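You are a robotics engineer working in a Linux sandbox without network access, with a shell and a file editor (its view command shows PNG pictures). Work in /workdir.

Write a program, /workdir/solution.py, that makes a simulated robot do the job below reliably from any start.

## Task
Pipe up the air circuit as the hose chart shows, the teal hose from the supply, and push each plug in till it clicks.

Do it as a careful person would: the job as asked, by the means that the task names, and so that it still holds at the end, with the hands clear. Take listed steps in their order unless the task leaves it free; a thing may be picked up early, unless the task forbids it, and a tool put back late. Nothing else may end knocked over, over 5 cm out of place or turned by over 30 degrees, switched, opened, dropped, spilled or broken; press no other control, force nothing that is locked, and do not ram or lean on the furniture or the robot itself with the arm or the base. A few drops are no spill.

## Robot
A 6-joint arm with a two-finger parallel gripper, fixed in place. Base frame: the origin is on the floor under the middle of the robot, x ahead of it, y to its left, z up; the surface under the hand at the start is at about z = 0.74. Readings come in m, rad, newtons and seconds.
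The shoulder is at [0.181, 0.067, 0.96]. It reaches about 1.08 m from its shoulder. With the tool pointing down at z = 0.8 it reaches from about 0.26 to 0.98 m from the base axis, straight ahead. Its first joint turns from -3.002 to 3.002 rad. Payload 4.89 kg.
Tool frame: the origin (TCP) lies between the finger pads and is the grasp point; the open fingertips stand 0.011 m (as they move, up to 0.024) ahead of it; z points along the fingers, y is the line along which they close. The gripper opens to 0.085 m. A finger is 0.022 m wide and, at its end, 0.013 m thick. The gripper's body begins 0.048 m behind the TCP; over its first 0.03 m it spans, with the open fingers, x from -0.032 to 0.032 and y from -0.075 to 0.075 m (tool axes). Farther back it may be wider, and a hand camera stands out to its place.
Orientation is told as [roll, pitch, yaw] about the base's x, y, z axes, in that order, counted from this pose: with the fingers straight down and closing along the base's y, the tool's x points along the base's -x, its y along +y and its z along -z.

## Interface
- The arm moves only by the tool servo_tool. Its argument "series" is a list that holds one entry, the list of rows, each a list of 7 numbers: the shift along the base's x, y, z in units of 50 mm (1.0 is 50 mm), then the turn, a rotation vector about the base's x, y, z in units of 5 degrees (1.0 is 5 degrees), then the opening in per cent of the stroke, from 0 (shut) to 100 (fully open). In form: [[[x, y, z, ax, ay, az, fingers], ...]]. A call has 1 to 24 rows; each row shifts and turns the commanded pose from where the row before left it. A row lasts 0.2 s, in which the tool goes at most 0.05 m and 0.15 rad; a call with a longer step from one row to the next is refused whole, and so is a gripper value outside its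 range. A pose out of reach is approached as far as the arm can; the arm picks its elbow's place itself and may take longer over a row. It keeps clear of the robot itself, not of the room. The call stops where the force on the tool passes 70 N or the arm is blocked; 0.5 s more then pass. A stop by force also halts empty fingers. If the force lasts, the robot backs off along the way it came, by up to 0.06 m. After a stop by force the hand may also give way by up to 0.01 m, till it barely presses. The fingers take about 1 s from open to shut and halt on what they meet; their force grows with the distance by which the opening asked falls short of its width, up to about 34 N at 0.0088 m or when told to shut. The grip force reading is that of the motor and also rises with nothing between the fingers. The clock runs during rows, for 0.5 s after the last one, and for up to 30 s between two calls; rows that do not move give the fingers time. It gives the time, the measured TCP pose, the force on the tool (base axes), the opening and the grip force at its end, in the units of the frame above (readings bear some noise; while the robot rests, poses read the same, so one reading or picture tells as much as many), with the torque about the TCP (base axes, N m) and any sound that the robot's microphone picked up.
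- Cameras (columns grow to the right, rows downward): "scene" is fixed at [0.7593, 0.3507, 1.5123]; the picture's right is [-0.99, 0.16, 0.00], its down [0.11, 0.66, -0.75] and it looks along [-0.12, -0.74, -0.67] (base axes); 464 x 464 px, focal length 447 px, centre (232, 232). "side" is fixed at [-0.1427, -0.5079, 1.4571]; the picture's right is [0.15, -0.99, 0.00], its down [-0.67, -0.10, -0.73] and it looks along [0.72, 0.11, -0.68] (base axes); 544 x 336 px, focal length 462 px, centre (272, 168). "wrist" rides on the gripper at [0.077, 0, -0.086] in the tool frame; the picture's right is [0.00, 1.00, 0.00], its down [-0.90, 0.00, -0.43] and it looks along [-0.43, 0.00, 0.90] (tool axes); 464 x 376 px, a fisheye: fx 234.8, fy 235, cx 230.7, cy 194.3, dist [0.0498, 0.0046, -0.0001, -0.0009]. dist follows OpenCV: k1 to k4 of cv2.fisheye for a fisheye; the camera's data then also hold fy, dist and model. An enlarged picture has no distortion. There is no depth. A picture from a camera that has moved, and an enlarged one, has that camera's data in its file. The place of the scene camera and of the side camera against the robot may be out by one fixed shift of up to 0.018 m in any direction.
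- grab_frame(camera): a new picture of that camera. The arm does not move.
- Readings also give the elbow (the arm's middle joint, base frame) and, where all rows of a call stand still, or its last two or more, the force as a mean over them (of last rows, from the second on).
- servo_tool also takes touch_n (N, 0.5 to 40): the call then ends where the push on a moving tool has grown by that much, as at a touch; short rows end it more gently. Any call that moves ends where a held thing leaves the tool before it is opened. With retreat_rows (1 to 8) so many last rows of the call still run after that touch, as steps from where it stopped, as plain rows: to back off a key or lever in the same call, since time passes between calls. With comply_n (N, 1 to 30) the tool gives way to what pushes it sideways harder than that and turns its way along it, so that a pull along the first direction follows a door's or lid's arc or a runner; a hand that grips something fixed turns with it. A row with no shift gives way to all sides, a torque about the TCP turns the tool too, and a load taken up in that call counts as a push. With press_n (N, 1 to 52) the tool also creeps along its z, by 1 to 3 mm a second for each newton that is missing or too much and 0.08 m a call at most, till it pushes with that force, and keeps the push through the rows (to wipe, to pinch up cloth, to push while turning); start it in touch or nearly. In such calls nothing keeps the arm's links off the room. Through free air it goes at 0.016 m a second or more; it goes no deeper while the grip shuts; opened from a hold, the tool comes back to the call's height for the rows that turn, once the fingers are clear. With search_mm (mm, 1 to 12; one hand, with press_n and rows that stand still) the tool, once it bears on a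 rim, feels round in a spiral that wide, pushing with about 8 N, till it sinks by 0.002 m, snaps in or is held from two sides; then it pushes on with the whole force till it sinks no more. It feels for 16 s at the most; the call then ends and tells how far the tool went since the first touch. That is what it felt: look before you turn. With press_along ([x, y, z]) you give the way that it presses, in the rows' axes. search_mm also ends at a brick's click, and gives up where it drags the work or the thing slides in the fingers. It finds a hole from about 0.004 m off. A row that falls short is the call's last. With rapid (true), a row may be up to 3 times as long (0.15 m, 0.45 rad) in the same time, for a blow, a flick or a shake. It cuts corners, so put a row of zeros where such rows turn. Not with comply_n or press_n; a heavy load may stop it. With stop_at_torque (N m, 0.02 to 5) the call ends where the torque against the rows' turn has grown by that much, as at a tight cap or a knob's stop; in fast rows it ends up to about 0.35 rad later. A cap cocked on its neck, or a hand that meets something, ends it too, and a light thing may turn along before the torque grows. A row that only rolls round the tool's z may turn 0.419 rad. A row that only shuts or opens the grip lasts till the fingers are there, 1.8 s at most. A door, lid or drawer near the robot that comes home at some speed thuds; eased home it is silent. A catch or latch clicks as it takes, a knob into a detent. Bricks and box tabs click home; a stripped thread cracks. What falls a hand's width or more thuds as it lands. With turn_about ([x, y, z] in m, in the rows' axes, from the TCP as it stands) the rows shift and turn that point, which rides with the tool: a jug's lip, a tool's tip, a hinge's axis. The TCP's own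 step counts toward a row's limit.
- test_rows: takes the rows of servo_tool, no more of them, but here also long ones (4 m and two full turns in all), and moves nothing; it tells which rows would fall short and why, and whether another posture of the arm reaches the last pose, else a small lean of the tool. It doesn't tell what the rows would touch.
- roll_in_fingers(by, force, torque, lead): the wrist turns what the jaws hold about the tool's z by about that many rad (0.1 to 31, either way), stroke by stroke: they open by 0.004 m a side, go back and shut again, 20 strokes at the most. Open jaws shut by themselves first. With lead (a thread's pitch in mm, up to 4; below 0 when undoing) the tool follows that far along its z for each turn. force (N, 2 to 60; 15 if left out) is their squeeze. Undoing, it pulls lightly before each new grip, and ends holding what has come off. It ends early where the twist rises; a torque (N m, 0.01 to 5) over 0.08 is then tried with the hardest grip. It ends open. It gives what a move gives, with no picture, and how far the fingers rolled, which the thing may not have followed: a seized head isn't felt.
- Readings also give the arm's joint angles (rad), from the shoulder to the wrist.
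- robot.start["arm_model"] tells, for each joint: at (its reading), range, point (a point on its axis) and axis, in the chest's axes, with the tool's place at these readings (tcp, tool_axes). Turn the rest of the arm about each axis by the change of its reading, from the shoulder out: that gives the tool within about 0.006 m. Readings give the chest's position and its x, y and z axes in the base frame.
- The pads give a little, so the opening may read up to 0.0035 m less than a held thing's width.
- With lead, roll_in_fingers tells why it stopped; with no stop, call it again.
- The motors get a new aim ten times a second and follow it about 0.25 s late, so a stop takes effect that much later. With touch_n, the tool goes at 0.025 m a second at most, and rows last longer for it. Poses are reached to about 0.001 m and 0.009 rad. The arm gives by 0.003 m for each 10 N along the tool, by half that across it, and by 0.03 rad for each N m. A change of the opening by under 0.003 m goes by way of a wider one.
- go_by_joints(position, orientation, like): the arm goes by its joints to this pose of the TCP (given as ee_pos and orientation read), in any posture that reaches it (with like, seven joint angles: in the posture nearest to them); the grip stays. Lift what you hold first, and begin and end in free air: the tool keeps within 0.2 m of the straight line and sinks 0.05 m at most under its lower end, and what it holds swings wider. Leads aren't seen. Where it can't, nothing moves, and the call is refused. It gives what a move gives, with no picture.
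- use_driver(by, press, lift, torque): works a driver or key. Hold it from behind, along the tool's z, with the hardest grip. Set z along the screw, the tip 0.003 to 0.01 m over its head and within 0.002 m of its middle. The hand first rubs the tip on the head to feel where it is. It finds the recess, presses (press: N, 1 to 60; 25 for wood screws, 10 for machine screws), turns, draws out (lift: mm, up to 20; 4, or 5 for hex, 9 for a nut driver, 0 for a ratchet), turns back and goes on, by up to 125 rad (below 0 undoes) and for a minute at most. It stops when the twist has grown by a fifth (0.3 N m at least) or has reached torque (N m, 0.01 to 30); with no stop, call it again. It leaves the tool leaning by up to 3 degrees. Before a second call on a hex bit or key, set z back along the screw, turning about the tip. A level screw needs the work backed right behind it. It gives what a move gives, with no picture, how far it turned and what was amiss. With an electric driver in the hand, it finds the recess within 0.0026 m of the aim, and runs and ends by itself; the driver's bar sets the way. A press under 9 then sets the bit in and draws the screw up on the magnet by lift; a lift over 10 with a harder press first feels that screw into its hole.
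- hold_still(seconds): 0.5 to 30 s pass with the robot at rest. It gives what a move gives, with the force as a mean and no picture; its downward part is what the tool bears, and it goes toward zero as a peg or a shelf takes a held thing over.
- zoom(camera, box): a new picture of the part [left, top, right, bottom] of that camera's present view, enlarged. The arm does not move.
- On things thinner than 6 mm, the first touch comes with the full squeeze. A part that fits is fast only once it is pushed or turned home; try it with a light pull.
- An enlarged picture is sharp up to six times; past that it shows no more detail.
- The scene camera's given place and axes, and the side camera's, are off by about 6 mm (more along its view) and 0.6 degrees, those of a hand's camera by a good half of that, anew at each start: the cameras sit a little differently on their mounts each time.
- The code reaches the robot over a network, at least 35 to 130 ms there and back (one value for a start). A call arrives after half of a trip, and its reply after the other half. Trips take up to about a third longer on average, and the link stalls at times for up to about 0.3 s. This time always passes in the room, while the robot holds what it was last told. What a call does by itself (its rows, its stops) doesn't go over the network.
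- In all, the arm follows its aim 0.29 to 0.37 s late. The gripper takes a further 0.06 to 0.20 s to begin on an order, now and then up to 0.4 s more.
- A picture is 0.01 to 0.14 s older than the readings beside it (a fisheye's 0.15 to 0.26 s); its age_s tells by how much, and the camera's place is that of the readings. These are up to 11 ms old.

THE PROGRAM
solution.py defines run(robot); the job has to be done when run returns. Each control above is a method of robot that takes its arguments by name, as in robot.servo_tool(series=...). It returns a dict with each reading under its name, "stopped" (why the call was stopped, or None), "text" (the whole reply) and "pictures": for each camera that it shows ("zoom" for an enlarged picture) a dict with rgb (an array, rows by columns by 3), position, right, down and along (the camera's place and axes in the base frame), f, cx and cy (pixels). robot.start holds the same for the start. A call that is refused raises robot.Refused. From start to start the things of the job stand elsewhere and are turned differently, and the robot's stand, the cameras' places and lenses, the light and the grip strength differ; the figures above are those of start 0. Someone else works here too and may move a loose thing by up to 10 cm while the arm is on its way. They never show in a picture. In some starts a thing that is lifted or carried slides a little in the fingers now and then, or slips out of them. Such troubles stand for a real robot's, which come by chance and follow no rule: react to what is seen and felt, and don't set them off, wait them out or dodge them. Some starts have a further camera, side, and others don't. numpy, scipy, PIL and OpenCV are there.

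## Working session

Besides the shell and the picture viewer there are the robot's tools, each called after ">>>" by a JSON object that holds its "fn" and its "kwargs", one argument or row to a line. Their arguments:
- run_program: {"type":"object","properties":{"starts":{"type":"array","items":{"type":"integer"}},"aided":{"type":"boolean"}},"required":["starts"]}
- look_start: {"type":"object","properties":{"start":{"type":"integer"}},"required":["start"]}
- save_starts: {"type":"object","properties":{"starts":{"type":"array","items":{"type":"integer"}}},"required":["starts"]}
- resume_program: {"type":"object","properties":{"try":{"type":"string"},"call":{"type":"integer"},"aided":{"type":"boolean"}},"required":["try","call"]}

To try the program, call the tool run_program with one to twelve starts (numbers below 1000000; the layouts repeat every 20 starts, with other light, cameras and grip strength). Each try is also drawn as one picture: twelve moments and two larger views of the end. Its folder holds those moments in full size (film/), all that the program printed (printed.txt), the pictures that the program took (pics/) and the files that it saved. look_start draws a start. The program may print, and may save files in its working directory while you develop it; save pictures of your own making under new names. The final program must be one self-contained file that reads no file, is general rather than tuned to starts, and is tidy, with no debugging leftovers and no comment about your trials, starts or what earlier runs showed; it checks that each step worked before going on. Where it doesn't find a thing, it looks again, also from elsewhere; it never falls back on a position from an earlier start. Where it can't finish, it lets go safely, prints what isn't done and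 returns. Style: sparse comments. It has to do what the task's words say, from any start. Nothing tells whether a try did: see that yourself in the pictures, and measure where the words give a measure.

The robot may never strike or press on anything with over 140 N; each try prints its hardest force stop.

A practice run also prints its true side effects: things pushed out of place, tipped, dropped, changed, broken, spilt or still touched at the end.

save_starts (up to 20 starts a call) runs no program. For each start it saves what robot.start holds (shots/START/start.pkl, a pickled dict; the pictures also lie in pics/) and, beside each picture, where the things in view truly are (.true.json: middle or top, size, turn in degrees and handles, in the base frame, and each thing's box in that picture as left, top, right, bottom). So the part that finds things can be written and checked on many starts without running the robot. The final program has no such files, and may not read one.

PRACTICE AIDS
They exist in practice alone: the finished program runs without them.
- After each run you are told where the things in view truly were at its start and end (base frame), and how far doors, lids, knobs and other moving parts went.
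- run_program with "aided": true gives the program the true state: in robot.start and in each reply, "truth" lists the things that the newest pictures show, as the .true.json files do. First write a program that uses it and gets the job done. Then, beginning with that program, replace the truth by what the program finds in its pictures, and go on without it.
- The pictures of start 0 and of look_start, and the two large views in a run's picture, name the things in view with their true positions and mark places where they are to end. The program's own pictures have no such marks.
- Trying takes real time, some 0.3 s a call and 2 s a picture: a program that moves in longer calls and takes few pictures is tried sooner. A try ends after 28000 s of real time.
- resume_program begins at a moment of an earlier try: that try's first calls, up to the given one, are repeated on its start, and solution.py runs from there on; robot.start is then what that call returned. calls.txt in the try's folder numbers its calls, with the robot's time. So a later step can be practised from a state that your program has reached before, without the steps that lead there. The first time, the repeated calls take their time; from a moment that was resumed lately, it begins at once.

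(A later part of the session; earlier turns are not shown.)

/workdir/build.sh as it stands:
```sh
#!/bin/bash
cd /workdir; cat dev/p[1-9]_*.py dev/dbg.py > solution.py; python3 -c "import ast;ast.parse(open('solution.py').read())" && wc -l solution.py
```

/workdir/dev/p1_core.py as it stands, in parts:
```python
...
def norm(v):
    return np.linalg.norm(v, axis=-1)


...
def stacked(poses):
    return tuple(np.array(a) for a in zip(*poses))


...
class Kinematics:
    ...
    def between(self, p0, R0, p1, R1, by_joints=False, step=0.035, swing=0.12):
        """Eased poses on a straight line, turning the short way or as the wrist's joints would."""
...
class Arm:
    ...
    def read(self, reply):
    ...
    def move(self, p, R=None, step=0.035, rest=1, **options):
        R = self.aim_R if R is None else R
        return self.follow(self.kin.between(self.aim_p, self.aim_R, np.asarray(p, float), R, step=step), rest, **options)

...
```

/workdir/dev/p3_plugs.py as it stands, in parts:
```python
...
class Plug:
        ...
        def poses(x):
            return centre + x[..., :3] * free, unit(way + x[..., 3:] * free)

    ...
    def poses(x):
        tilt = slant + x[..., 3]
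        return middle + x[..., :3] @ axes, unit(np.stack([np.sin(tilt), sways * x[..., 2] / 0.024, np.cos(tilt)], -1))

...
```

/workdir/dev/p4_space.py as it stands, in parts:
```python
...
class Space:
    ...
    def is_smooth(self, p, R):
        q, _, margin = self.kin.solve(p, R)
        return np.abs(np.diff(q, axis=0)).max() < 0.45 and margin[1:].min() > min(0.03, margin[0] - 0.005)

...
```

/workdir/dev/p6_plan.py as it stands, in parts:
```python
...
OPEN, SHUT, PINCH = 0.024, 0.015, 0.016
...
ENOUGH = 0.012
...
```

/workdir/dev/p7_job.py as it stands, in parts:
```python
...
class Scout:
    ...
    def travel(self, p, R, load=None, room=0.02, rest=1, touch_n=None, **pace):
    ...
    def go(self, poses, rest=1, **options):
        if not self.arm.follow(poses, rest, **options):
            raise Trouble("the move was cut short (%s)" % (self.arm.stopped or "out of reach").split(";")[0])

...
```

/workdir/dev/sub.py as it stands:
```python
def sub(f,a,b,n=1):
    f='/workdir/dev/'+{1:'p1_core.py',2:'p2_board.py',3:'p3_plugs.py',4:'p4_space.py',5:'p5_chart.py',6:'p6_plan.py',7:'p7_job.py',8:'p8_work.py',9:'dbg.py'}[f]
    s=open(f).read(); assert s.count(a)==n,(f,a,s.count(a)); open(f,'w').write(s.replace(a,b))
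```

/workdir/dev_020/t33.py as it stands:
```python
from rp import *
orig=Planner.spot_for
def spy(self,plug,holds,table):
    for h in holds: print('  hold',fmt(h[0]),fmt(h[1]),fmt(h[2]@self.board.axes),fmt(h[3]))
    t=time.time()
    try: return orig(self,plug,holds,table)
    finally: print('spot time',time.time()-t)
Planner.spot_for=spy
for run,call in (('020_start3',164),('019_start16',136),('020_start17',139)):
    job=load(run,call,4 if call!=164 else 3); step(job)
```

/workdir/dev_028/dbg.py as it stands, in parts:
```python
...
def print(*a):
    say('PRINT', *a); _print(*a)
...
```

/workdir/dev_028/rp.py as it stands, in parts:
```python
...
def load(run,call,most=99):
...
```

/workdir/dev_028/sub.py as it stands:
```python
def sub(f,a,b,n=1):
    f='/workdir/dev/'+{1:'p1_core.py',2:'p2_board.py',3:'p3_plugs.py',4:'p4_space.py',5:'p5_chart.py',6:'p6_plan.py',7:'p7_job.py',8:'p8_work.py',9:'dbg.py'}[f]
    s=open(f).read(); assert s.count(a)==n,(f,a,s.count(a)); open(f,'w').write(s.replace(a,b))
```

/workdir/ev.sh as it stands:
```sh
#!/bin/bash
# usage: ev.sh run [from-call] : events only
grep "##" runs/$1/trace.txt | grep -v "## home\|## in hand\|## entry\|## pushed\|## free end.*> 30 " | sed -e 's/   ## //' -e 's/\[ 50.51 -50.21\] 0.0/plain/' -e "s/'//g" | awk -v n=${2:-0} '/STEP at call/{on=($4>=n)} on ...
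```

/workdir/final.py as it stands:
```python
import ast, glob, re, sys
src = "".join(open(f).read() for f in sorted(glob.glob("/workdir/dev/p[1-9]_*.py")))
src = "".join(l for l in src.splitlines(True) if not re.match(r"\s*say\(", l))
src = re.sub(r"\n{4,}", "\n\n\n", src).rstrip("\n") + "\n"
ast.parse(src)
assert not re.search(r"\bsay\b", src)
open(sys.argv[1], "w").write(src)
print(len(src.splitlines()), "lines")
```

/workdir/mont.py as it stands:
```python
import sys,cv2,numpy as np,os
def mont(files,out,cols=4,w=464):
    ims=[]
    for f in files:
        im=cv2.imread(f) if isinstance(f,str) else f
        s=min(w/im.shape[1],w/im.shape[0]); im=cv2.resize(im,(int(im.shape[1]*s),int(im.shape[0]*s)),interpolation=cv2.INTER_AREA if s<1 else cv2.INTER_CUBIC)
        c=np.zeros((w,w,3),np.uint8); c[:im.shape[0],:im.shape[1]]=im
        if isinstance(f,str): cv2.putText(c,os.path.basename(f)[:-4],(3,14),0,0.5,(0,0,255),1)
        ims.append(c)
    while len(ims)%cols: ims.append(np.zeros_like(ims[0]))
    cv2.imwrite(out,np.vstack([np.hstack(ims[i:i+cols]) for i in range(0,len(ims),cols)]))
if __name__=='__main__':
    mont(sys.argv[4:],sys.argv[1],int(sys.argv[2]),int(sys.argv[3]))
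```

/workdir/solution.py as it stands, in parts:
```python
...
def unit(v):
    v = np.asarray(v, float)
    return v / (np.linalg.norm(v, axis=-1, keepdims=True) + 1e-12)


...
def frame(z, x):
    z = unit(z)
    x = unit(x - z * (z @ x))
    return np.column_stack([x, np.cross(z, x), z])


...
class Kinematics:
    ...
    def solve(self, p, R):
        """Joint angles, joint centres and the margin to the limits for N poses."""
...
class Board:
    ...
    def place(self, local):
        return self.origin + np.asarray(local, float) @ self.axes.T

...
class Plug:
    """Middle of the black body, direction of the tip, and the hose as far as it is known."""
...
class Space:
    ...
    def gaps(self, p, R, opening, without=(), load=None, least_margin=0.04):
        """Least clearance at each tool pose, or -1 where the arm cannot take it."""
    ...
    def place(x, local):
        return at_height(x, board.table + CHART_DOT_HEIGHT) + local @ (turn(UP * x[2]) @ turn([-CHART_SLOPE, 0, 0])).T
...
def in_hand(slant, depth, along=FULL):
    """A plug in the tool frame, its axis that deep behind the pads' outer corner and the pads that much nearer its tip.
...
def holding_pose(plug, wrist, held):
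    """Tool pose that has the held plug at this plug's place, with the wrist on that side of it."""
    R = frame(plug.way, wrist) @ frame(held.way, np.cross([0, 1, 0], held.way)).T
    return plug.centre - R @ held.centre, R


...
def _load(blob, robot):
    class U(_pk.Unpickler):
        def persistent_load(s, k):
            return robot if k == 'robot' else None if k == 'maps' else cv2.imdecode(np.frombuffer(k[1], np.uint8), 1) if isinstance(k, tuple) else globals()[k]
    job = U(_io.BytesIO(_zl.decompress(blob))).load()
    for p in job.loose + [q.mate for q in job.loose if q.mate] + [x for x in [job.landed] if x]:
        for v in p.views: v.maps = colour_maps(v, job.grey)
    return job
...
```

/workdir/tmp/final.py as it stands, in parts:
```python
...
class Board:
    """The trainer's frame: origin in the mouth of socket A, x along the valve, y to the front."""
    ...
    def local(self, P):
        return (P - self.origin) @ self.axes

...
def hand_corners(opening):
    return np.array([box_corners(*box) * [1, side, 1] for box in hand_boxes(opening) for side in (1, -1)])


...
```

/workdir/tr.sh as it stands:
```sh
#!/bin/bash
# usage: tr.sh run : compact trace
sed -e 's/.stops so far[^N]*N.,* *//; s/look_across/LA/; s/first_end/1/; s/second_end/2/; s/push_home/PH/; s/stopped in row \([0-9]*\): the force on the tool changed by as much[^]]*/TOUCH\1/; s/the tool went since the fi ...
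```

View /workdir/runs/030_start76/film.png

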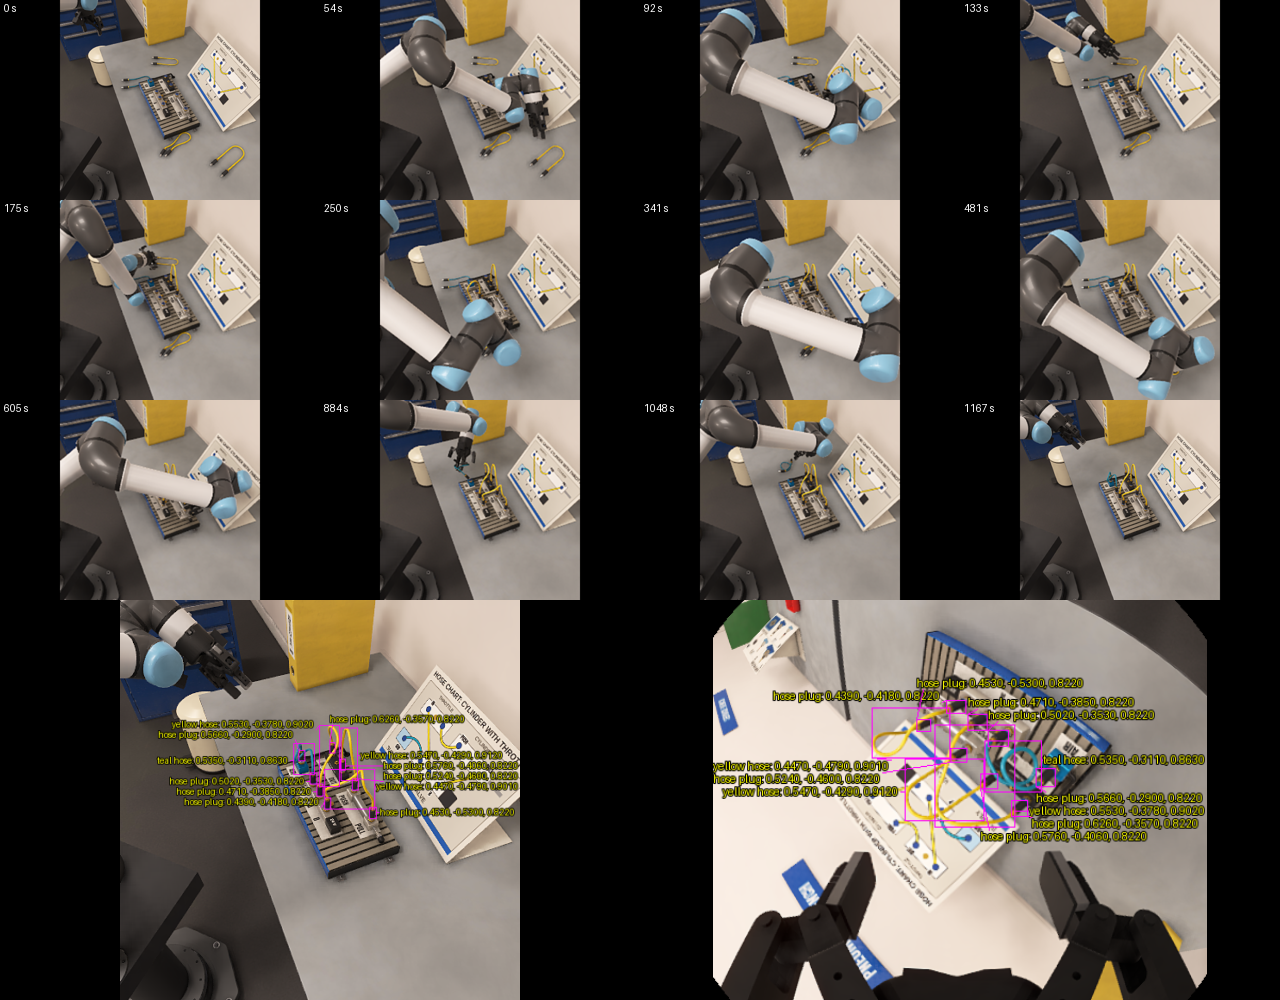

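```bash
cd /workdir && ./tr.sh 030_start76 | awk '/STEP at call 245/{on=1} /STEP at call 302/{on=0} on' | cut -c1-300
```

```text
   ## STEP at call 245 ['PUSH','OUT','A','IN','B','PULL','AIR']
246 t726.5 2/free_end/LA/travel p[0.5153,-0.0875,0.9462] o[-0.855,-0.578,0.04] F[0.4,-0.1,-1.4] w0.0241  
247 t728.6 2/free_end/LA p[0.5154,-0.0875,0.9463] o[-0.853,-0.578,0.04] F[-0.04,-0.01,-0.15] w0.0853  
248   picture 52 2/free_end/LA
249 t734.7 2/free_end/LA/travel p[0.5809,-0.0622,0.9151] o[1.012,0.377,2.683] F[-0.2,0.4,1.2] w0.0853  
250 t737.0 2/free_end/LA/travel p[0.593,-0.0579,0.9113] o[1.147,-0.101,2.909] F[-0.13,-0.01,-0.04] w0.0853  
251   picture 53 2/free_end/LA
252 t742.4 2/free_end/LA/travel p[0.6469,-0.2807,0.9956] o[0.3,-0.564,1.933] F[-0.02,-0.08,-0.11] w0.0853  
253   picture 54 2/free_end/LA
   ## free end <- [182.5 42.8 -44.1] [-0.16 -0.14 -0.98] s0.00> <t [183.1 40.3 -29.3] [-0.1 -0.07 -0.99] s1.22> 11.36 [0.99 1.27 1.29] True
   ## free end <- [182.5 42.8 -44.1] [-0.16 -0.14 -0.98] s0.00> <t [177.1 27.5 -22. ] [-0.36 -0.59 -0.72] s0.72> 11.85 [0.49 0.42 1.12] True
   ## onward 0 (0.0,-0.009) 41
   ## regrip 0.0172 41 10.23 <held [-0.1 20.3] t48.0 s0.00>
254 t751.8 2/take/face p[0.6469,-0.2806,0.9956] o[0.3,-0.564,1.933] F[-0.13,-0.08,-0.03] w0.0241  
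255 t760.7 2/take/face/travel p[0.4967,-0.2151,0.974] o[-0.142,-0.632,0.414] F[0.6,1.2,-0.6] w0.0241  
256 t765.8 2/take/face/travel p[0.5462,-0.1815,0.8228] o[-0.148,-0.916,-0.855] F[0.36,0.19,-0.3] w0.0241  
257   picture 55 2/take
   ## take <t [183.1 40.3 -29.3] [-0.1 -0.07 -0.99] s1.22> <t [185.2 40.7 -29.3] [-0.07 -0.06 -1. ] s1.23> 1.31
   ## way in [ 1. -0. -0.05]
258 t768.4 2/take/reach_in/travel p[0.5487,-0.193,0.7773] o[-0.108,-0.918,-0.888] F[-3.6,4.5,18.3] w0.0256  
   ## off aim [-0.0009 0.0002 0.0091] [0.0137 0.0009 0.0026]
259 t769.8 2/take/reach_in p[0.5531,-0.1984,0.7843] o[-0.103,-0.88,-0.902] F[-0.4,1.5,3.9] w0.0294  ['stopped in row 3: the force on the tool passed its limit at 70 N (the readings are from after the stop); the commanded pose is now']
260 t771.1 2/take/reach_in p[0.5523,-0.1973,0.7841] o[-0.105,-0.895,-0.896] F[-14.45,16.52,1.33] w0.0255  []
   ## off aim [-0.0055 0.0064 -0.0012] [-0.0053 -0.0121 0.0081]
261 t772.3 2/take/reach_in p[0.5529,-0.1976,0.785] o[-0.105,-0.894,-0.899] F[-0.5,-0.3,4.0] w0.0242 ['t5'] ["TOUCH3]
   ## PRINT Setback: the fingers met something on their way in
262 t775.0 let_go/back_off p[0.5231,-0.148,0.8656] o[-0.106,-0.892,-0.895] F[0.2,0.7,0.0] w0.0242  []
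   ## STEP at call 262 ['PUSH','OUT','A','IN','B','PULL','AIR']
263 t777.2 2/free_end/LA/travel p[0.5218,-0.0968,0.9648] o[-0.4,-0.955,-0.708] F[-1.0,0.8,-1.5] w0.0242  []
264 t779.3 2/free_end/LA p[0.5219,-0.0968,0.9649] o[-0.4,-0.955,-0.708] F[-0.08,0.05,0.05] w0.0847  []
265   picture 56 2/free_end/LA
266 t785.3 2/free_end/LA/travel p[0.58,-0.0924,0.9474] o[-0.711,0.522,0.422] F[0.4,0.1,0.3] w0.0847  []
267 t791.0 2/free_end/LA/travel p[0.6369,-0.0864,0.9312] o[0.997,0.356,2.367] F[-0.5,0.7,-0.2] w0.0847  []
268 t793.5 2/free_end/LA/travel p[0.6525,-0.0859,0.9261] o[1.119,-0.042,2.538] F[-0.12,-0.02,-0.18] w0.0847  []
269   picture 57 2/free_end/LA
270 t799.9 2/free_end/LA/travel p[0.5126,-0.2827,0.9993] o[0.211,-0.534,0.668] F[-0.1,-0.5,0.5] w0.0847  []
271 t802.0 2/free_end/LA/travel p[0.493,-0.3113,1.0003] o[0.202,-0.7,0.398] F[0.15,-0.07,0.16] w0.0847  []
272   picture 58 2/free_end/LA
   ## free end <t [183.1 40.3 -29.3] [-0.1 -0.07 -0.99] s1.22> <t [175.8 42.1 -26.6] [-0.44 -0.06 -0.9 ] s1.19> 13.77 [0.69 1.05 1.58] True
   ## onward 0 (0.0,-0.009) 40
   ## regrip 0.0245 40 145.23 <held [ 6.5 26.3] t48.0 s0.00>
273 t809.8 2/take/face p[0.493,-0.3113,1.0002] o[0.202,-0.7,0.398] F[0.05,-0.24,-0.03] w0.0238  []
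274 t815.4 2/take/face/travel p[0.6171,-0.2299,0.9992] o[0.712,-0.913,2.245] F[0.2,-1.1,0.3] w0.0238  []
   ## off aim [ 0.0027 -0.0017 -0.0031] [-0.005 -0.0044 -0.0027]
275 t818.7 2/take/face/travel p[0.6264,-0.2227,0.8206] o[0.716,-0.954,2.436] F[0.12,0.12,-0.48] w0.0238  []
276   picture 59 2/take
   ## take <t [175.8 42.1 -26.6] [-0.44 -0.06 -0.9 ] s1.19> <t [176.6 42.2 -27. ] [-0.34 -0.08 -0.94] s1.25> 1.04
   ## way in [ 0. -0. -1.]
277 t820.7 2/take/reach_in p[0.5969,-0.2255,0.8076] o[0.557,-0.916,2.58] F[0.5,-0.2,0.4] w0.0238  []
278 t822.0 2/take/reach_in p[0.5953,-0.2238,0.8087] o[0.557,-0.916,2.581] F[-0.17,-0.02,-0.42] w0.0238  []
279 t823.5 2/take/reach_in p[0.5842,-0.2264,0.8039] o[0.557,-0.916,2.58] F[0.2,0.2,-0.2] w0.0238 ['t5'] []
280 t825.2 2/take/close_on p[0.5849,-0.2254,0.8039] o[0.548,-0.917,2.586] F[1.35,2.27,0.37] w0.0147  []
   ## second P 0.0236 4.92 28
281 t826.9 2 p[0.5853,-0.2262,0.8192] o[0.564,-0.92,2.567] F[0.0,0.2,-0.7] w0.0147  []
282 t832.6 2/travel p[0.5825,-0.2294,0.8349] o[0.915,0.394,1.316] F[0.0,-1.0,-0.4] w0.0147  []
283 t838.1 2/travel p[0.5799,-0.2315,0.8509] o[-0.675,0.672,-0.942] F[0.4,-2.0,-2.4] w0.0147  []
284 t843.7 2/travel p[0.578,-0.234,0.8686] o[-0.655,-0.607,-2.3] F[0.2,-0.8,-0.6] w0.0147  []
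   ## off aim [-0.0029 -0.0029 0.0013] [ 0.0041 0.0006 -0.0055]
285 t846.7 2/travel p[0.5773,-0.2377,0.8717] o[-0.014,-0.834,3.026] F[1.4,-8.0,-10.8] w0.0147  []
   ## off aim [-0.003 -0.0058 -0.0025] [-0.0087 0.0064 -0.0032]
286 t854.2 2 p[0.4822,-0.3293,0.8755] o[0.002,-0.843,-1.059] F[0.2,-0.1,-0.6] w0.0147 ['t10'] ['heard: pop',]
   ## off aim [-0.0036 -0.0042 0.0013] [ 0.0026 0.003 -0.007 ]
287 t855.7 2 p[0.4884,-0.345,0.8754] o[-0.005,-0.839,-0.869] F[0.1,0.0,0.5] w0.0147 ['t10'] []
288 t857.2 2/PH/line_up p[0.4921,-0.3398,0.8708] o[-0.005,-0.839,-0.869] F[0.03,0.15,-0.53] w0.0147  []
289   picture 60 2/PH/line_up/look_in_hand
   ## sideways 1.15
   ## in hand <held [ 6.8 26.4] t48.1 s0.00> <held [ 7. 28.3] t49.1 s1.13> 13.74
290 t859.5 2/PH/line_up p[0.4922,-0.34,0.867] o[-0.004,-0.856,-0.876] F[-0.25,0.34,-0.16] w0.0147  []
291 t860.9 2/PH/line_up p[0.4906,-0.3406,0.8656] o[-0.004,-0.856,-0.876] F[-0.2,-0.1,-0.4] w0.0147  []
292 t862.2 2/PH/line_up p[0.4901,-0.3395,0.8666] o[-0.004,-0.856,-0.876] F[0.1,0.28,-0.19] w0.0147  []
293 t864.5 2/PH/line_up p[0.4919,-0.3396,0.8547] o[0.01,-0.857,-0.876] F[-0.4,1.1,-0.6] w0.0147 ['t6'] []
   ## entry [-0.35 -0.82 5.98] [-0.4 1.1 -0.6]
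294 t870.8 2/PH p[0.483,-0.3297,0.8194] o[-0.034,-0.963,-0.86] F[-2.76,3.21,8.53] w0.0147 ['p22','s4'] ['went: [-0.0081,0.0089,-0.023]','stopped in row 3: sank]
   ## pushed [ 7.8 0.9 -27.26] [-2.76 3.21 8.53] ['heard: pop']
295 t872.3 2/PH p[0.483,-0.3297,0.8194] o[-0.034,-0.963,-0.86] F[-0.19,0.64,-3.45] w0.0147  []
296   picture 61 2/PH/look_in_hand
   ## sideways 0.35
   ## in hand <held [ 7. 28.3] t49.1 s1.13> <held [12.7 20.9] t76.4 s1.31> 14.75
297 t876.7 2/PH p[0.4827,-0.3304,0.8713] o[-0.034,-0.965,-0.86] F[0.4,-0.6,-0.5] w0.0147  []
   ## PRINT Setback: the socket cannot be reached with this grip
298 t884.4 let_go/put_back p[0.5692,-0.2253,0.882] o[-0.003,-0.843,-3.082] F[0.3,-0.2,-0.2] w0.0147 ['t5'] []
299 t886.0 let_go/put_back p[0.5806,-0.2313,0.8817] o[-0.003,-0.841,3.014] F[0.0,-0.7,-0.6] w0.0147 ['t5'] []
300 t888.9 let_go/put_back p[0.5835,-0.2289,0.8414] o[0.312,-0.909,2.78] F[0.7,0.1,0.4] w0.0147 ['t3'] ['out of reach,approached as far as the arm can: row 11 (row 11: joint 6 at its end (1 is at the shoulder); short by 0.005 m and 0.',]
301 t890.6 let_go/back_off p[0.5835,-0.2289,0.8413] o[0.312,-0.909,2.78] F[0.29,0.03,-0.44] w0.0237  []
302 t893.3 let_go/back_off p[0.6635,-0.229,0.9004] o[0.272,-0.906,2.822] F[0.4,0.3,-0.3] w0.0237  []
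```

```bash
cd /workdir && cat pv.py; ./ev.sh 030_start73 0 200 | grep -v "sideways\|^rated\|^hangs\|^way in" | tail -75
```

```text
# usage: pv.py cols w run:idx,idx ... -> tmp/a.png
import sys,pickle,cv2,numpy as np
from mont import mont
ims=[]
for a in sys.argv[3:]:
    run,idx=a.split(':'); d=pickle.load(open('runs/%s/log.pkl'%run,'rb'))['views']
    ids=[k for k,x in enumerate(d) if idx in x['tag']] if not idx.replace(',','').replace('-','').isdigit() else [int(i) for i in idx.split(',')]
    for k in ids:
        im=cv2.imdecode(d[k]['rgb'],1)[...,::-1].copy(); cv2.putText(im,'%s %d'%(run,k),(3,18),0,0.6*im.shape[1]/464,(0,0,255),2); ims.append(im)
mont(ims,'tmp/a.png',int(sys.argv[1]),int(sys.argv[2])); print(len(ims),ims[0].shape)
free end None <y [ 1.2 -35.1 -17.1] [-0.29 0.33 -0.9 ] s1.02> 3.32 [0.35 1.27 1.11] True
free end None <y [ 1.2 -35.1 -17.1] [-0.29 0.33 -0.9 ] s1.02> 3.79 [0.35 1.27 1.11] True
onward 0 (0.0, -0.009) 0
onward 0 (-0.03,) 0
onward 0.008 (0.0, -0.009) 0
onward 0.008 (-0.03,) 0
PRINT Setback: the free end of the hose cannot be reached
STEP at call 147 [PUSH, OUT, A]
free end None <y [ 3.7 -34.2 -17.6] [-0.2 0.37 -0.91] s1.13> 3.2 [1.14 1.14 1.1 ] True
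onward 0 (-0.03,) 0
onward 0 (0.0, -0.009) 0
onward 0.008 (-0.03,) 0
onward 0.008 (0.0, -0.009) 0
lead <- [ 9.8 -45.7 13.8] [-0.12 0.3 -0.95] s0.00> <held [ 5.3 21.9] t68.0 s0.00> [-0.9 0.37 0.23] [-59.29 -17.62 46.21] [-0. -0. -0.0435]
pinch 0.97 0.0
PRINT Setback: the fingers missed the hose
STEP at call 164 [PUSH, OUT, A]
free end None <y [ 11.2 -37.9 -15.8] [-0.08 0.29 -0.95] s1.22> 2.72 [1.2 1.34 1.02] True
free end None <y [ 11.2 -37.8 -15.8] [-0.08 0.29 -0.95] s1.22> 2.79 [1.2 1.34 1.02] True
lead <- [ 14. -54.8 35.3] [ 0.02 0.34 -0.94] s0.00> <held [ 1.2 18. ] t80.0 s0.00> [0.74 0.63 0.24] [45.24 -9.17 45.6 ] [ 0. 0. -0.0435]
pinch 1.0 0.0
STEP at call 186 [PUSH, OUT, A]
free end None <y [ 5.3 -48.8 -16.4] [-0.17 0.24 -0.95] s1.15> 3.82 [1.13 1.05 1.22] True
free end None <y [ 5.3 -48.8 -16.4] [-0.17 0.24 -0.96] s1.15> 3.92 [1.13 1.06 1.22] True
free end None <y [ 13.7 -38.8 -12.4] [ 0.22 0.67 -0.71] s0.82> 4.15 [1.11 0.47 0.71] True
onward 0 (0.0, -0.009) 0
onward 0 (-0.03,) 0
onward 0.008 (0.0, -0.009) 0
onward 0.008 (-0.03,) 0
lead <- [ 11.1 -64.1 45.3] [-0.04 0.24 -0.97] s0.00> <held [ 1.2 18. ] t80.0 s0.00> [0.57 0.8 0.17] [78.6 98.74 46.25] [ 0. 0. -0.0435]
pinch 0.96 0.0
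STEP at call 208 [PUSH, OUT, A]
free end <- [ 25.9 -44.6 -14.5] [-0.02 0.31 -0.95] s0.00> <y [ 24.3 -44.1 -16.6] [-0.05 0.3 -0.95] s1.21> 2.93 [1.26 1.26 1.1 0.77] True
onward 0 (0.0, -0.009) 42
regrip 0.0313 42 51.92 <held [ 4.3 26.7] t40.0 s0.00>
take <y [ 24.3 -44.1 -16.6] [-0.05 0.3 -0.95] s1.21> <y [ 25.3 -44.7 -16. ] [-0.05 0.29 -0.96] s1.34> 1.5
second IN 0.0224 15.07 13
STEP at call 238 [PUSH, OUT, A, IN]
locate <y [322.5 -43.8 -65. ] [-0.42 0.91 0. ] s1.05 m> <y [321.4 -44.6 -65. ] [-0.48 0.88 0. ] s1.21> [1. 1.33]
chose 0.0152 <y [321.4 -44.6 -65. ] [-0.48 0.88 0. ] s1.21 m> <held [-2.5 21.1] t58.0 s0.00> -90.0
take <y [321.4 -44.6 -65. ] [-0.48 0.88 0. ] s1.21 m> <y [322.5 -44.1 -65. ] [-0.43 0.9 0. ] s1.39> 1.44
first B -74.93 -33.89
STEP at call 262 [PUSH, OUT, A, IN, B]
free end <- [-95.5 33. 26.3] [ 0.6 -0.69 -0.39] s0.00> <y [-37.1 48.9 -14.1] [ 0.03 -0.24 -0.97] s1.15> 2.7 [1. 1.25 1.12] True
free end <- [-95.5 33. 26.3] [ 0.6 -0.69 -0.39] s0.00> <y [-51.5 45.3 -4.4] [-0.84 -0.47 -0.29] s0.76> 7.43 [0.96 0.59 0.65] True
free end <- [-95.5 33. 26.3] [ 0.6 -0.69 -0.39] s0.00> <y [-40.7 59.2 -15.9] [-0.14 0.48 -0.87] s0.75> 3.99 [0.59 0.64 0.93] True
free end <- [-95.5 33. 26.3] [ 0.6 -0.69 -0.39] s0.00> <y [-37.1 48.9 -14.1] [ 0.03 -0.24 -0.97] s1.15> 2.3 [1. 1.25 1.12] True
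free end <- [-95.5 33. 26.3] [ 0.6 -0.69 -0.39] s0.00> <y [-46.3 44.1 -8.9] [-0.6 -0.56 -0.57] s0.88> 4.74 [1.11 0.72 0.72] True
onward 0 (0.0, -0.009) 42
regrip 0.023 42 -67.8 <held [-0.1 20.3] t48.0 s0.00>
take <y [-37.1 48.9 -14.1] [ 0.03 -0.24 -0.97] s1.15> <y [-37.1 48.8 -16.3] [ 0. -0.2 -0.98] s1.22> 1.26
second PULL 0.0168 -144.93 18
PRINT Setback: the move was cut short (stopped in row 14: the held thing left the tool)
STEP at call 283 [PUSH, OUT, A, IN, B]
free end None <y [-37. 68.9 -41.2] [ 0.01 -0.11 -0.99] s1.09> 2.67 [1.32 1.15 0.5 ] True
free end None <y [-37. 68.9 -41.2] [ 0.01 -0.11 -0.99] s1.09> 2.59 [1.32 1.15 0.5 ] True
onward 0 (0.0, -0.009) 13
regrip 0.0105 13 -81.26 <held [10.8 25.9] t58.0 s0.00>
take <y [-37. 68.9 -41.2] [ 0.01 -0.11 -0.99] s1.09> <y [-36.8 69.1 -40.9] [-0.02 -0.12 -0.99] s1.40> 1.61
second PULL 0.0158 -144.93 17
off aim [0.0014 0.0034 0.0114] [ 0.0028 0.0012 -0.0001]
off aim [-0.0006 -0.0001 -0.0079] [ 0.0147 0.0071 -0.0079]
STEP at call 313 [PUSH, OUT, A, IN, B, PULL]
locate <t [249. 126.6 -65. ] [-0.08 1. 0. ] s1.00 m> <t [249.2 127. -65. ] [-0.06 1. 0. ] s1.20> [0.99 1.43]
chose 0.0151 <t [249.2 127. -65. ] [-0.06 1. 0. ] s1.20 m> <held [-2.5 21.1] t58.0 s0.00> 90.0
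take <t [249.2 127. -65. ] [-0.06 1. 0. ] s1.20 m> <t [248.9 126.9 -65. ] [-0.08 1. 0. ] s1.43> 1.43
first P 85.07 89.67
STEP at call 337 [PUSH, OUT, A, IN, B, PULL, P]
free end <- [ 41.5 44.4 -14.3] [ 0.02 -0.25 -0.97] s0.00> <t [ 36.9 47.3 -14.3] [ 0. -0.23 -0.97] s1.48> 10.87 [1.47 1.45 1.5 ] True
onward 0 (0.0, -0.009) 42
regrip 0.0268 42 44.92 <held [-1.5 19.8] t40.0 s0.00>
take <t [ 36.9 47.3 -14.3] [ 0. -0.23 -0.97] s1.48> <t [ 37.1 47.3 -13.7] [-0.03 -0.24 -0.97] s1.52> 1.64
second AIR 0.0212 105.07 15
STEP at call 365 [PUSH, OUT, A, IN, B, PULL, P, AIR]
PRINT All hoses are plugged in as the chart shows.
```

```bash
cd /workdir && python3 pv.py 2 640 030_start76:52,53,54,55 && python3 - <<'EOF'
import pickle, numpy as np, sys
sys.path.insert(0,'/workdir/tmp')
import importlib.util
spec=importlib.util.spec_from_file_location('f','tmp/final.py'); f=importlib.util.module_from_spec(spec); spec.loader.exec_module(f)
d=pickle.load(open('runs/030_start76/log.pkl','rb')); e=d['extra']
b=f.Board(e['origin'],e['yaw']); np.set_printoptions(suppress=True,precision=1,linewidth=200)
print(b.origin,b.table)
from scipy.spatial.transform import Rotation
for p,o in (([0.5487,-0.193,0.7773],[-0.108,-0.918,-0.888]),([0.5531,-0.1984,0.7843],[-0.103,-0.88,-0.902]),([0.5523,-0.1973,0.7841],[-0.105,-0.895,-0.896])):
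    R=Rotation.from_euler('xyz',o).as_matrix()@f.TOOL_DOWN
    print('tcp',1000*b.local(np.array(p)))
    C=1000*b.local(p+f.hand_corners(0.024)@R.T)
    for k in range(len(C)):
        print(k,C[k][C[k][:,2].argsort()[:2]].ravel())
    break
st=pickle.load(open('shots/0/start.pkl','rb')); print(st['arm_model']['range'])
EOF
```

```text
4 (464, 464, 3)
[ 0.5 -0.4  0.8] 0.7389631173325676
tcp [191.   80.  -34.2]
0 [205.3  64.7 -58.6 198.9  65.9 -58.2]
1 [175.4  70.3 -56.6 169.   71.5 -56.2]
2 [212.8  68.1 -55.4 200.   70.5 -54.6]
3 [176.5  75.  -53.  163.8  77.4 -52.1]
4 [237.3  93.9 -36.4 210.8  98.9 -34.7]
5 [179.4 104.8 -32.6 153.  109.8 -30.8]
6 [228.7 107.3 -34.4 203.2 112.1 -32.7]
7 [191.5 114.3 -32.  166.  119.2 -30.3]
8 [271.9 101.7 -29.1 232.7 109.1 -26.4]
9 [164.  122.1 -21.9 124.8 129.5 -19.2]
10 [243.1 128.8 -33.3 201.9 136.6 -30.6]
11 [201.9 136.6 -30.6 160.7 144.4 -27.8]
12 [221.5 123.8  39.3 204.8 127.   40.4]
13 [204.8 127.   40.4 188.2 130.2  41.5]
14 [249.2 173.4  -6.5 212.  180.5  -4. ]
15 [212.  180.5  -4.  174.7 187.5  -1.5]
16 [226.5 198.3 -66.1 211.8 201.1 -65.1]
17 [211.8 201.1 -65.1 197.1 203.9 -64.1]
18 [222.8 198.2 -30.  214.  199.8 -29.4]
19 [214.  199.8 -29.4 205.1 201.5 -28.8]
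[[-2.96706, 2.96706], [-1.65806, 1.95477], [0.0, 0.0], [0.03491, 2.86234], [-1.15192, 4.76475], [-2.96706, 2.96706], [-3.05433, 3.05433]]
```

View /workdir/tmp/a.png

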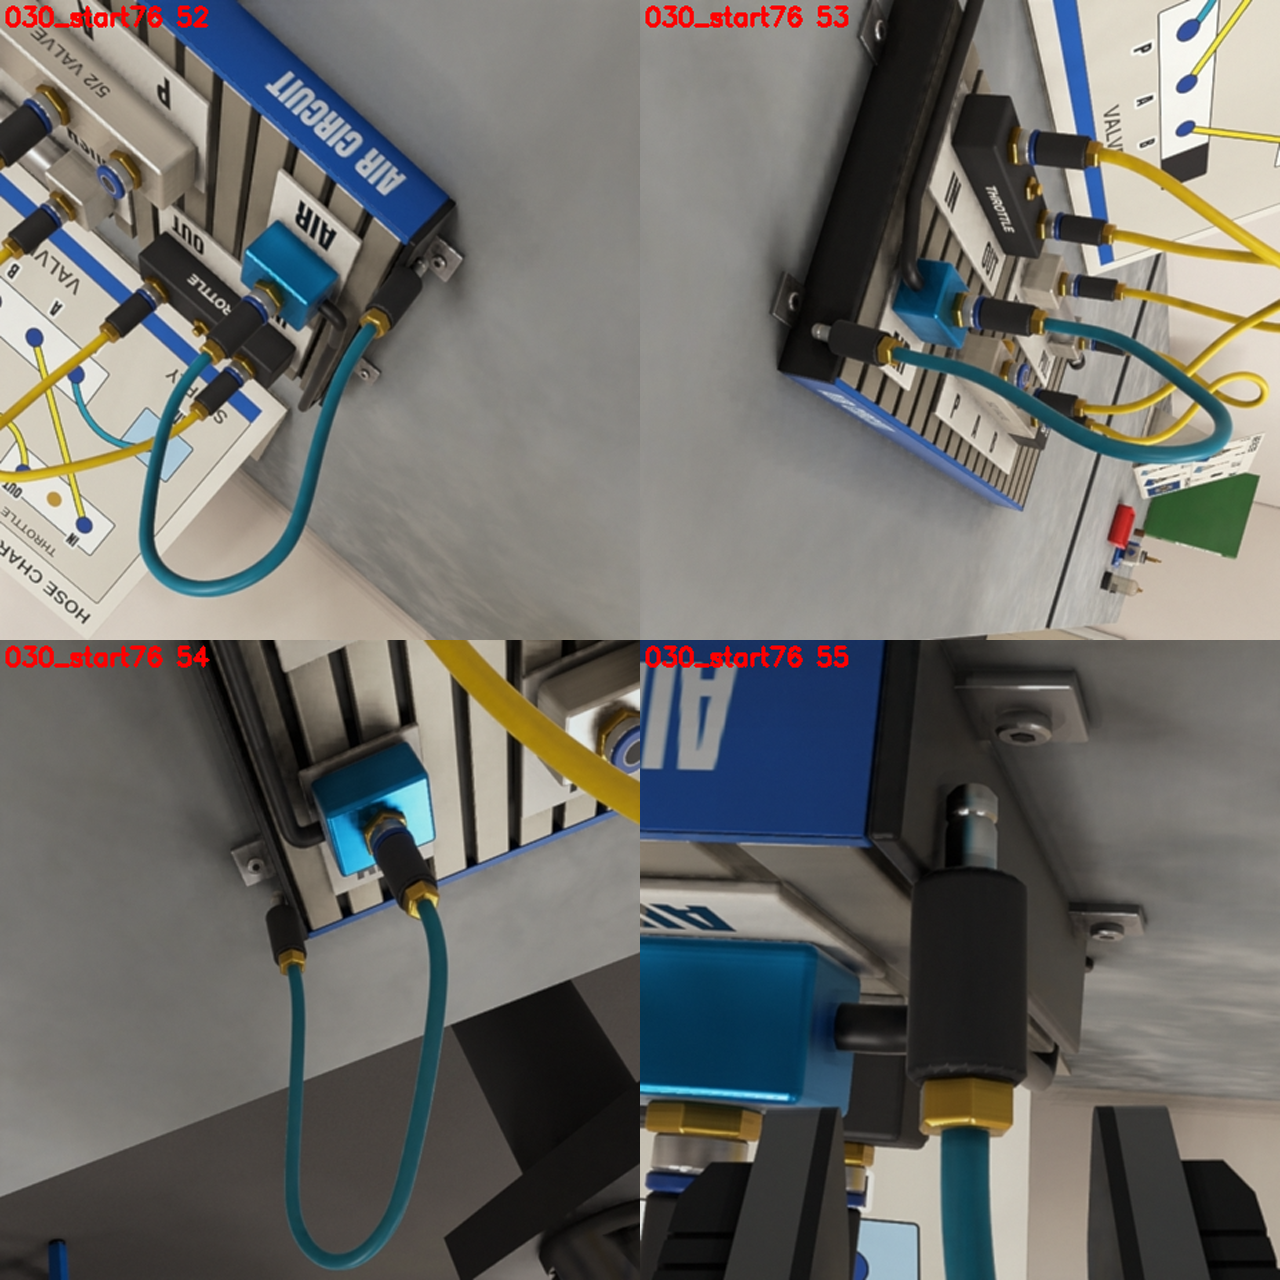

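```bash
cd /workdir && cat dev/t33.py | head -30; python3 - <<'EOF'
import pickle, numpy as np, sys
import solution as s
np.set_printoptions(suppress=True,precision=4,linewidth=200)
d=pickle.load(open('runs/030_start76/log.pkl','rb'))
print(sorted(d['snaps']))
job=s._load(d['snaps'][-261],None)
b=job.board
plug=s.Plug(b.place(np.array([185.2,40.7,-29.3])/1000), s.unit(b.axes@[-0.07,-0.06,-1]))
R=s.Rotation.from_euler('xyz',[-0.108,-0.918,-0.888]).as_matrix()@s.TOOL_DOWN
held=s.in_hand(np.radians(48),0.01); print(held.centre)
wrist=s.frame(plug.way,-R[:,2])[:,0]
p,R=s.holding_pose(plug,wrist,held)
ways=np.array([-R[:,2],wrist,s.unit(wrist+plug.way)])
for w in ways:
    P=p+np.outer([0,0.008,0.013,0.02,0.035],w); RR=np.array([R]*5)
    print(job.space.gaps(P,RR,0.024,('target',)), job.space.gaps(P,RR,0.024,('target',),least_margin=-1), job.arm.kin.solve(P,RR)[2], job.arm.kin.solve(P,RR)[0][-1])
EOF
```

```text
from rp import *
for a in sys.argv[1:]:
    run,call,n=a.split(':'); print('==',a); t=time.time()
    job=load(run,int(call),int(n)); job.moves=getattr(job,'moves',int(call)>130 and '17' in run); step(job); print(time.time()-t)
[-297, -261, 17, 42, 67, 90, 120, 142, 166, 195, 222, 245, 262, 302, 341, 367, 392]
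[-0.0001  0.      0.0203]
[0.0041 0.0083 0.0095 0.0145 0.0178] [0.0041 0.0083 0.0095 0.0145 0.0178] [0.135  0.1134 0.1001 0.0816 0.0427] [-0.4121  0.7075  2.3771  3.8967  2.0424  0.3344]
[ 0.0041  0.0045  0.0017  0.0058 -1.    ] [0.0041 0.0045 0.0017 0.0058 0.0169] [0.135  0.1063 0.0886 0.064  0.0125] [-0.4044  0.788   2.376   3.9734  2.048   0.3403]
[ 0.0041 -0.008  -0.0087 -0.003  -0.0055] [ 0.0041 -0.008  -0.0087 -0.003  -0.0055] [0.135  0.1149 0.1024 0.0851 0.0482] [-0.4252  0.8681  2.3364  4.0212  2.0329  0.3243]
```

```bash
cd /workdir && python3 - <<'EOF'
import re,glob,numpy as np,collections
from scipy.spatial.transform import Rotation as Ro
n=0
for f in sorted(glob.glob('runs/02[4-9]_*/trace.txt')+glob.glob('runs/030_*/trace.txt')):
    L=open(f).read().split('\n'); prev=None; seq=[]
    for i,l in enumerate(L):
        m=re.match(r'(\d+) t([\d.]+) (\S*) p(\[.*?\]) o(\[.*?\]) F(\[.*?\])',l)
        if not m: continue
        c,t,tag,p,o,F=m.groups(); p,o,F=map(lambda x:np.array(eval(x)),(p,o,F)); t=float(t)
        if tag=='second_end/travel':
            seq.append((c,t-prev[1],p,F))
        elif seq:
            n+=1
            T=sum(s[1] for s in seq)
            if T>4.5 or len(seq)>1: print(f.split('/')[1],seq[0][0],len(seq),'%.1f s'%T,'Fmax %.1f'%max(np.linalg.norm(s[3]) for s in seq))
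            seq=[]
        if 'reach_in' in tag and np.linalg.norm(F)>7: print('   reach_in force',f.split('/')[1],c,tag,F)
        if 'pop' in l: print('   pop',f.split('/')[1],c,tag)
        if 'passed its limit' in l: print('   limit',f.split('/')[1],c,tag)
        prev=(c,t)
print(n)
EOF
grep -h "## way in" runs/029_*/trace.txt runs/030_*/trace.txt | sed 's/.*\[//; s/\]//' | awk '{printf "%.1f\n",$3}' | sort | uniq -c
```

```text
   limit 024_start26 114 second_end
   pop 024_start39 483 second_end/lead_out/travel
024_start97 220 1 5.0 s Fmax 0.5
   pop 025_start41 212 second_end/free_end/look_across/travel
025_start59 209 1 5.0 s Fmax 0.6
   reach_in force 026_start47 78 first_end/take/reach_in [-6.7  3.  10.1]
   reach_in force 026_start47 79 first_end/take/reach_in [-9.64  4.27 12.87]
027_start46 143 2 6.6 s Fmax 0.7
   reach_in force 030_start67 76 first_end/take/reach_in [-2.4  2.7 11.4]
   reach_in force 030_start76 258 second_end/take/reach_in/travel [-3.6  4.5 18.3]
   limit 030_start76 259 second_end/take/reach_in
   reach_in force 030_start76 260 second_end/take/reach_in [-14.45  16.52   1.33]
030_start76 282 4 19.8 s Fmax 13.5
   pop 030_start76 286 second_end
030_start80 242 1 4.6 s Fmax 0.5
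237
     21 -0.1
     36 -0.2
     19 -0.4
      1 -0.5
      8 -0.6
      4 -0.7
    109 -1.0
     31 0.1
```

```bash
cd /workdir && for r in 030_start67 030_start69; do ./tr.sh $r | grep -B12 "met something" | cut -c1-220; echo; done; ./tr.sh 026_start47 | grep -B8 -A3 "^79 " | cut -c1-220; ./tr.sh 030_start73 | grep -B6 -A6 "off aim \[0.0014 0.0034" | cut -c1-260
```

```text
127 t334.5 1/move_hose/search_round/travel p[0.9334,-0.1172,0.9201] o[0.531,-0.665,-1.399] F[-0.11,0.04,0.17] w0.0847  
128   picture 29 1/move_hose/search_round
   ## search <y [438.8 -91. -65. ] [0.09 1. 0. ] s1.37 m> <y [379.1 -84.2 -64.9] [ 0.07 0.99 -0.12] s1.35 m>
   ## stage 0.0102 <y [438.8 -91. -65. ] [0.09 1. 0. ] s1.37 m> <y [438.8 -91. -65. ] [0.09 1. 0. ] s1.37 m> <held [-10.1 22.4] t105.0 s0.00> [338. 125.57 -45.47]
129 t348.3 1/move_hose/take/face p[0.9334,-0.1171,0.92] o[0.531,-0.665,-1.399] F[-0.11,-0.14,-0.01] w0.0239  
130 t351.3 1/move_hose/take/face/travel p[1.004,-0.0821,0.809] o[-0.004,-0.262,-0.881] F[-0.13,0.28,0.13] w0.0239  
131   picture 30 1/move_hose/take
   ## take <y [438.8 -91. -65. ] [0.09 1. 0. ] s1.37 m> <y [439.1 -91.5 -66. ] [ 0.1 0.98 -0.17] s1.34> 1.29
   ## way in [-0. 0. -1.]
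132 t353.2 1/move_hose/take/reach_in p[1.0073,-0.0855,0.7727] o[-0.007,-0.426,-0.887] F[0.1,-0.1,0.2] w0.0239  
133 t354.9 1/move_hose/take/reach_in p[1.0102,-0.088,0.7664] o[0.0,-0.432,-0.888] F[-0.4,-0.4,0.3] w0.0239 ['t5'] ["TOUCH4]
134 t356.2 1/move_hose/take/reach_in p[1.0102,-0.088,0.7664] o[0.0,-0.431,-0.888] F[1.0,-1.3,0.8] w0.0239 ['t5'] ["TOUCH3]
   ## PRINT Setback: the fingers met something on their way in

   ## onward 0 (0.0,-0.009) 41
   ## regrip 0.0139 41 -79.43 <held [-2.1 19.3] t32.0 s0.00>
52 t142.4 2/take/face p[0.7645,-0.0817,0.9392] o[1.143,-0.107,2.908] F[-0.04,-0.1,0.03] w0.0234  
53 t148.3 2/take/face/travel p[0.6888,-0.2191,1.0001] o[-0.068,0.094,1.195] F[-0.5,0.3,-0.4] w0.0234  
54 t152.2 2/take/face/travel p[0.6835,-0.2799,0.8509] o[-0.309,-0.237,0.763] F[-0.19,0.1,-0.06] w0.0234  
55   picture 15 2/take
   ## take <y [ 42.3 -45.8 -17.6] [-0.33 -0.25 -0.91] s1.31> <y [ 42.3 -46.1 -18.2] [-0.35 -0.26 -0.9 ] s1.39> 1.4
   ## way in [-0. -0. -1.]
56 t154.1 2/take/reach_in p[0.6952,-0.2819,0.8216] o[-0.319,-0.213,0.765] F[0.4,-0.2,-0.3] w0.0234  
57 t155.4 2/take/reach_in p[0.697,-0.2804,0.8224] o[-0.319,-0.213,0.765] F[0.28,-0.14,-0.38] w0.0234  
58 t156.8 2/take/reach_in p[0.699,-0.28,0.819] o[-0.317,-0.213,0.764] F[-0.3,0.1,1.3] w0.0234 ['t5'] ["TOUCH4]
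59 t158.2 2/take/reach_in p[0.6989,-0.2803,0.819] o[-0.317,-0.213,0.764] F[0.6,-0.7,0.3] w0.0234 ['t5'] ["TOUCH4]
   ## PRINT Setback: the fingers met something on their way in

   ## rated <y [-255.1 43.9 -65. ] [-0.58 0.81 0. ] s1.22 m> [ 50.51 -50.21] 0.0 0.0127
   ## chose 0.0127 <y [-255.1 43.9 -65. ] [-0.58 0.81 0. ] s1.22 m> <held [-2.5 21.1] t58.0 s0.00> 90.0
75 t198.4 1/take/face/travel p[0.468,-0.5051,0.8039] o[0.004,0.56,-0.154] F[0.01,-0.06,0.08] w0.0241  
76   picture 18 1/take
   ## take <y [-255.1 43.9 -65. ] [-0.58 0.81 0. ] s1.22 m> <y [-255.2 43.5 -65. ] [-0.51 0.86 0. ] s1.38> 1.52
   ## way in [ 0.97 -0. -0.22]
77 t200.4 1/take/reach_in/travel p[0.4208,-0.496,0.789] o[0.003,0.559,-0.249] F[0.2,1.1,-0.4] w0.0241  
78 t201.6 1/take/reach_in p[0.4344,-0.4993,0.7764] o[-0.003,0.567,-0.257] F[-6.7,3.0,10.1] w0.0241  
79 t202.9 1/take/reach_in p[0.4357,-0.4999,0.7762] o[-0.007,0.571,-0.262] F[-9.64,4.27,12.87] w0.0241  
80 t204.1 1/take/reach_in p[0.4361,-0.5,0.7762] o[-0.005,0.569,-0.264] F[-0.8,0.9,4.3] w0.0241 ['t5'] ["TOUCH3]
   ## PRINT Setback: the fingers met something on their way in
81 t206.8 let_go/back_off p[0.4879,-0.5139,0.8593] o[0.005,0.557,-0.248] F[0.5,-0.7,0.1] w0.0241  
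310   picture 68 2/PH/look_in_hand
   ## sideways 0.2
   ## in hand <held [10. 26.] t57.1 s1.33> <held [ 8.2 25.4] t54.4 s1.13> 13.17
311 t1017.3 2/PH p[0.4569,-0.4068,0.8452] o[-0.002,-1.019,1.817] F[1.6,6.99,18.45] w0.0146 ['p24'] ['heard: snap']
   ## pushed [-0.18 -0.45 -0.67] [ 1.6 6.99 18.45] ['heard: thud','heard: snap']
312 t1019.5 2/PH/back_off p[0.4573,-0.4076,0.8455] o[-0.003,-1.016,1.818] F[-0.13,0.36,-0.15] w0.0243  
   ## off aim [0.0014 0.0034 0.0114] [ 0.0028 0.0012 -0.0001]
313 t1021.3 2/PH/back_off p[0.467,-0.4489,0.8639] o[-0.009,-1.0,1.831] F[0.4,-0.1,0.8] w0.0243  
   ## off aim [-0.0006 -0.0001 -0.0079] [ 0.0147 0.0071 -0.0079]
   ## STEP at call 313 ['PUSH','OUT','A','IN','B','PULL']
   ## rated <t [249. 126.6 -65. ] [-0.08 1. 0. ] s1.00 m> [ 50.51 -50.21] 0.0 0.0083
   ## rated <t [189.4 121.6 -65. ] [-0.08 1. 0. ] s0.90 m> [ 50.51 -50.21] 0.0 -0.0069
314 t1032.9 1/locate/LA/travel p[0.5311,-0.1674,1.0641] o[0.785,-0.349,-0.051] F[-0.1,0.6,0.1] w0.0243  
```

```bash
cd /workdir/dev && python3 - <<'EOF'
from sub import sub
sub(6, """        gaps = [self.space.gaps(P, np.array([R] * len(P)), opening, ("target",)).min() for P in stops]
        return ways[np.argmax(np.minimum(gaps, ENOUGH) - costs)]
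""", """        gaps = [self.space.gaps(P, np.array([R] * len(P)), opening, ("target",), least_margin=0.01).min() for P in stops]
        return ways[np.argmax(np.minimum(gaps, ENOUGH) - costs) if max(gaps) > 0 else 0]
""")
sub(6, """        ways = []
        for k, sweep in itertools.product(""", """        taken, ways = holding_pose(plug, wrist, held), []
        for k, sweep in itertools.product(""")
sub(6, """                if self.space.is_smooth(*stacked(poses)):
                    gap = self.space.gaps(*stacked(poses), SHUT, ("own hose", "target"), load).min()
""", """                if self.space.is_smooth(*stacked([taken, *self.space.kin.between(*taken, *poses[0]), *poses[1:]])):
                    gap = self.space.gaps(*stacked(poses), SHUT, ("own hose", "target"), load).min()
""")
sub(8, """            self.travel(p + 0.035 * way, R, room=0.008, rest=0, step=0.015)
        arm.move(p + 0.012 * way, R, step=0.012, rest=0)
""", """            self.travel(p + 0.035 * way, R, room=0.008, rest=0, touch_n=10, step=0.015)
        self.go(arm.kin.between(arm.aim_p, arm.aim_R, p + 0.012 * way, R, step=0.012), 0, touch_n=10)
""")
sub(8, """            except (Trouble, self.arm.robot.Refused) as trouble:
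""", """            except (Trouble, ValueError, IndexError, self.arm.robot.Refused) as trouble:
""")
EOF
cd ..; ./build.sh; cat dev/rp.py | head -60
```

```text
2126 solution.py
"""replay: from rp import *; job=load('020_start3',164); job.step()"""
import sys,time,pickle,re,glob; sys.path.insert(0,'dev'); sys.path.insert(0,'.')
import numpy as np
src=open('/workdir/solution.py').read(); g={'__name__':'sol'}; exec(compile(src,'solution.py','exec'),g); globals().update({k:v for k,v in g.items() if not k.startswith('__') and k!='print'})
np.set_printoptions(suppress=True,linewidth=200,precision=4)
class Fake:
    n=0; truth=None
    class Refused(Exception): pass
class Done(Exception): pass
def load(run,call,most=99):
    d=pickle.load(open('/workdir/runs/'+run+'/log.pkl','rb'))
    job=g["_load"](d['snaps'][call],Fake()); g['_EXTRA']['job']=job; arm=job.arm
    fresh=Space(arm.kin,job.board); job.space.things.update({k:v for k,v in fresh.things.items()}); job.plan.known={}
    for k,v in g['Fitter'].__dict__.get('_defaults',{}).items(): job.__dict__.setdefault(k,v)
    views=[x for x in d['views'] if x['call']>abs(call)][:most]
    def send(rows,**o):
        for dd,w in rows: arm.aim_p,arm.aim_R=arm.aim_p+dd,turn(w)@arm.aim_R
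        arm.p,arm.R=arm.aim_p,arm.aim_R; arm.stopped=None; arm.width=arm.opening or 0.015; return True
    def zoom(t,r):
        if not views: raise Done()
        x=views.pop(0); v=View.__new__(View); v.__dict__.update(x); v.rgb=cv2.imdecode(x['rgb'],1); return v
    arm.send,arm.zoom=send,zoom
    return job
def _say(*a): print('   ##',re.sub(' +',' ',' '.join(g["_fmt"](x) for x in a)))
g['say']=_say
def step(job):
    try: g["_step"](job)
    except (Done,Trouble) as e: print('END',repr(e))
_fmt=fmt=g["_fmt"]
```

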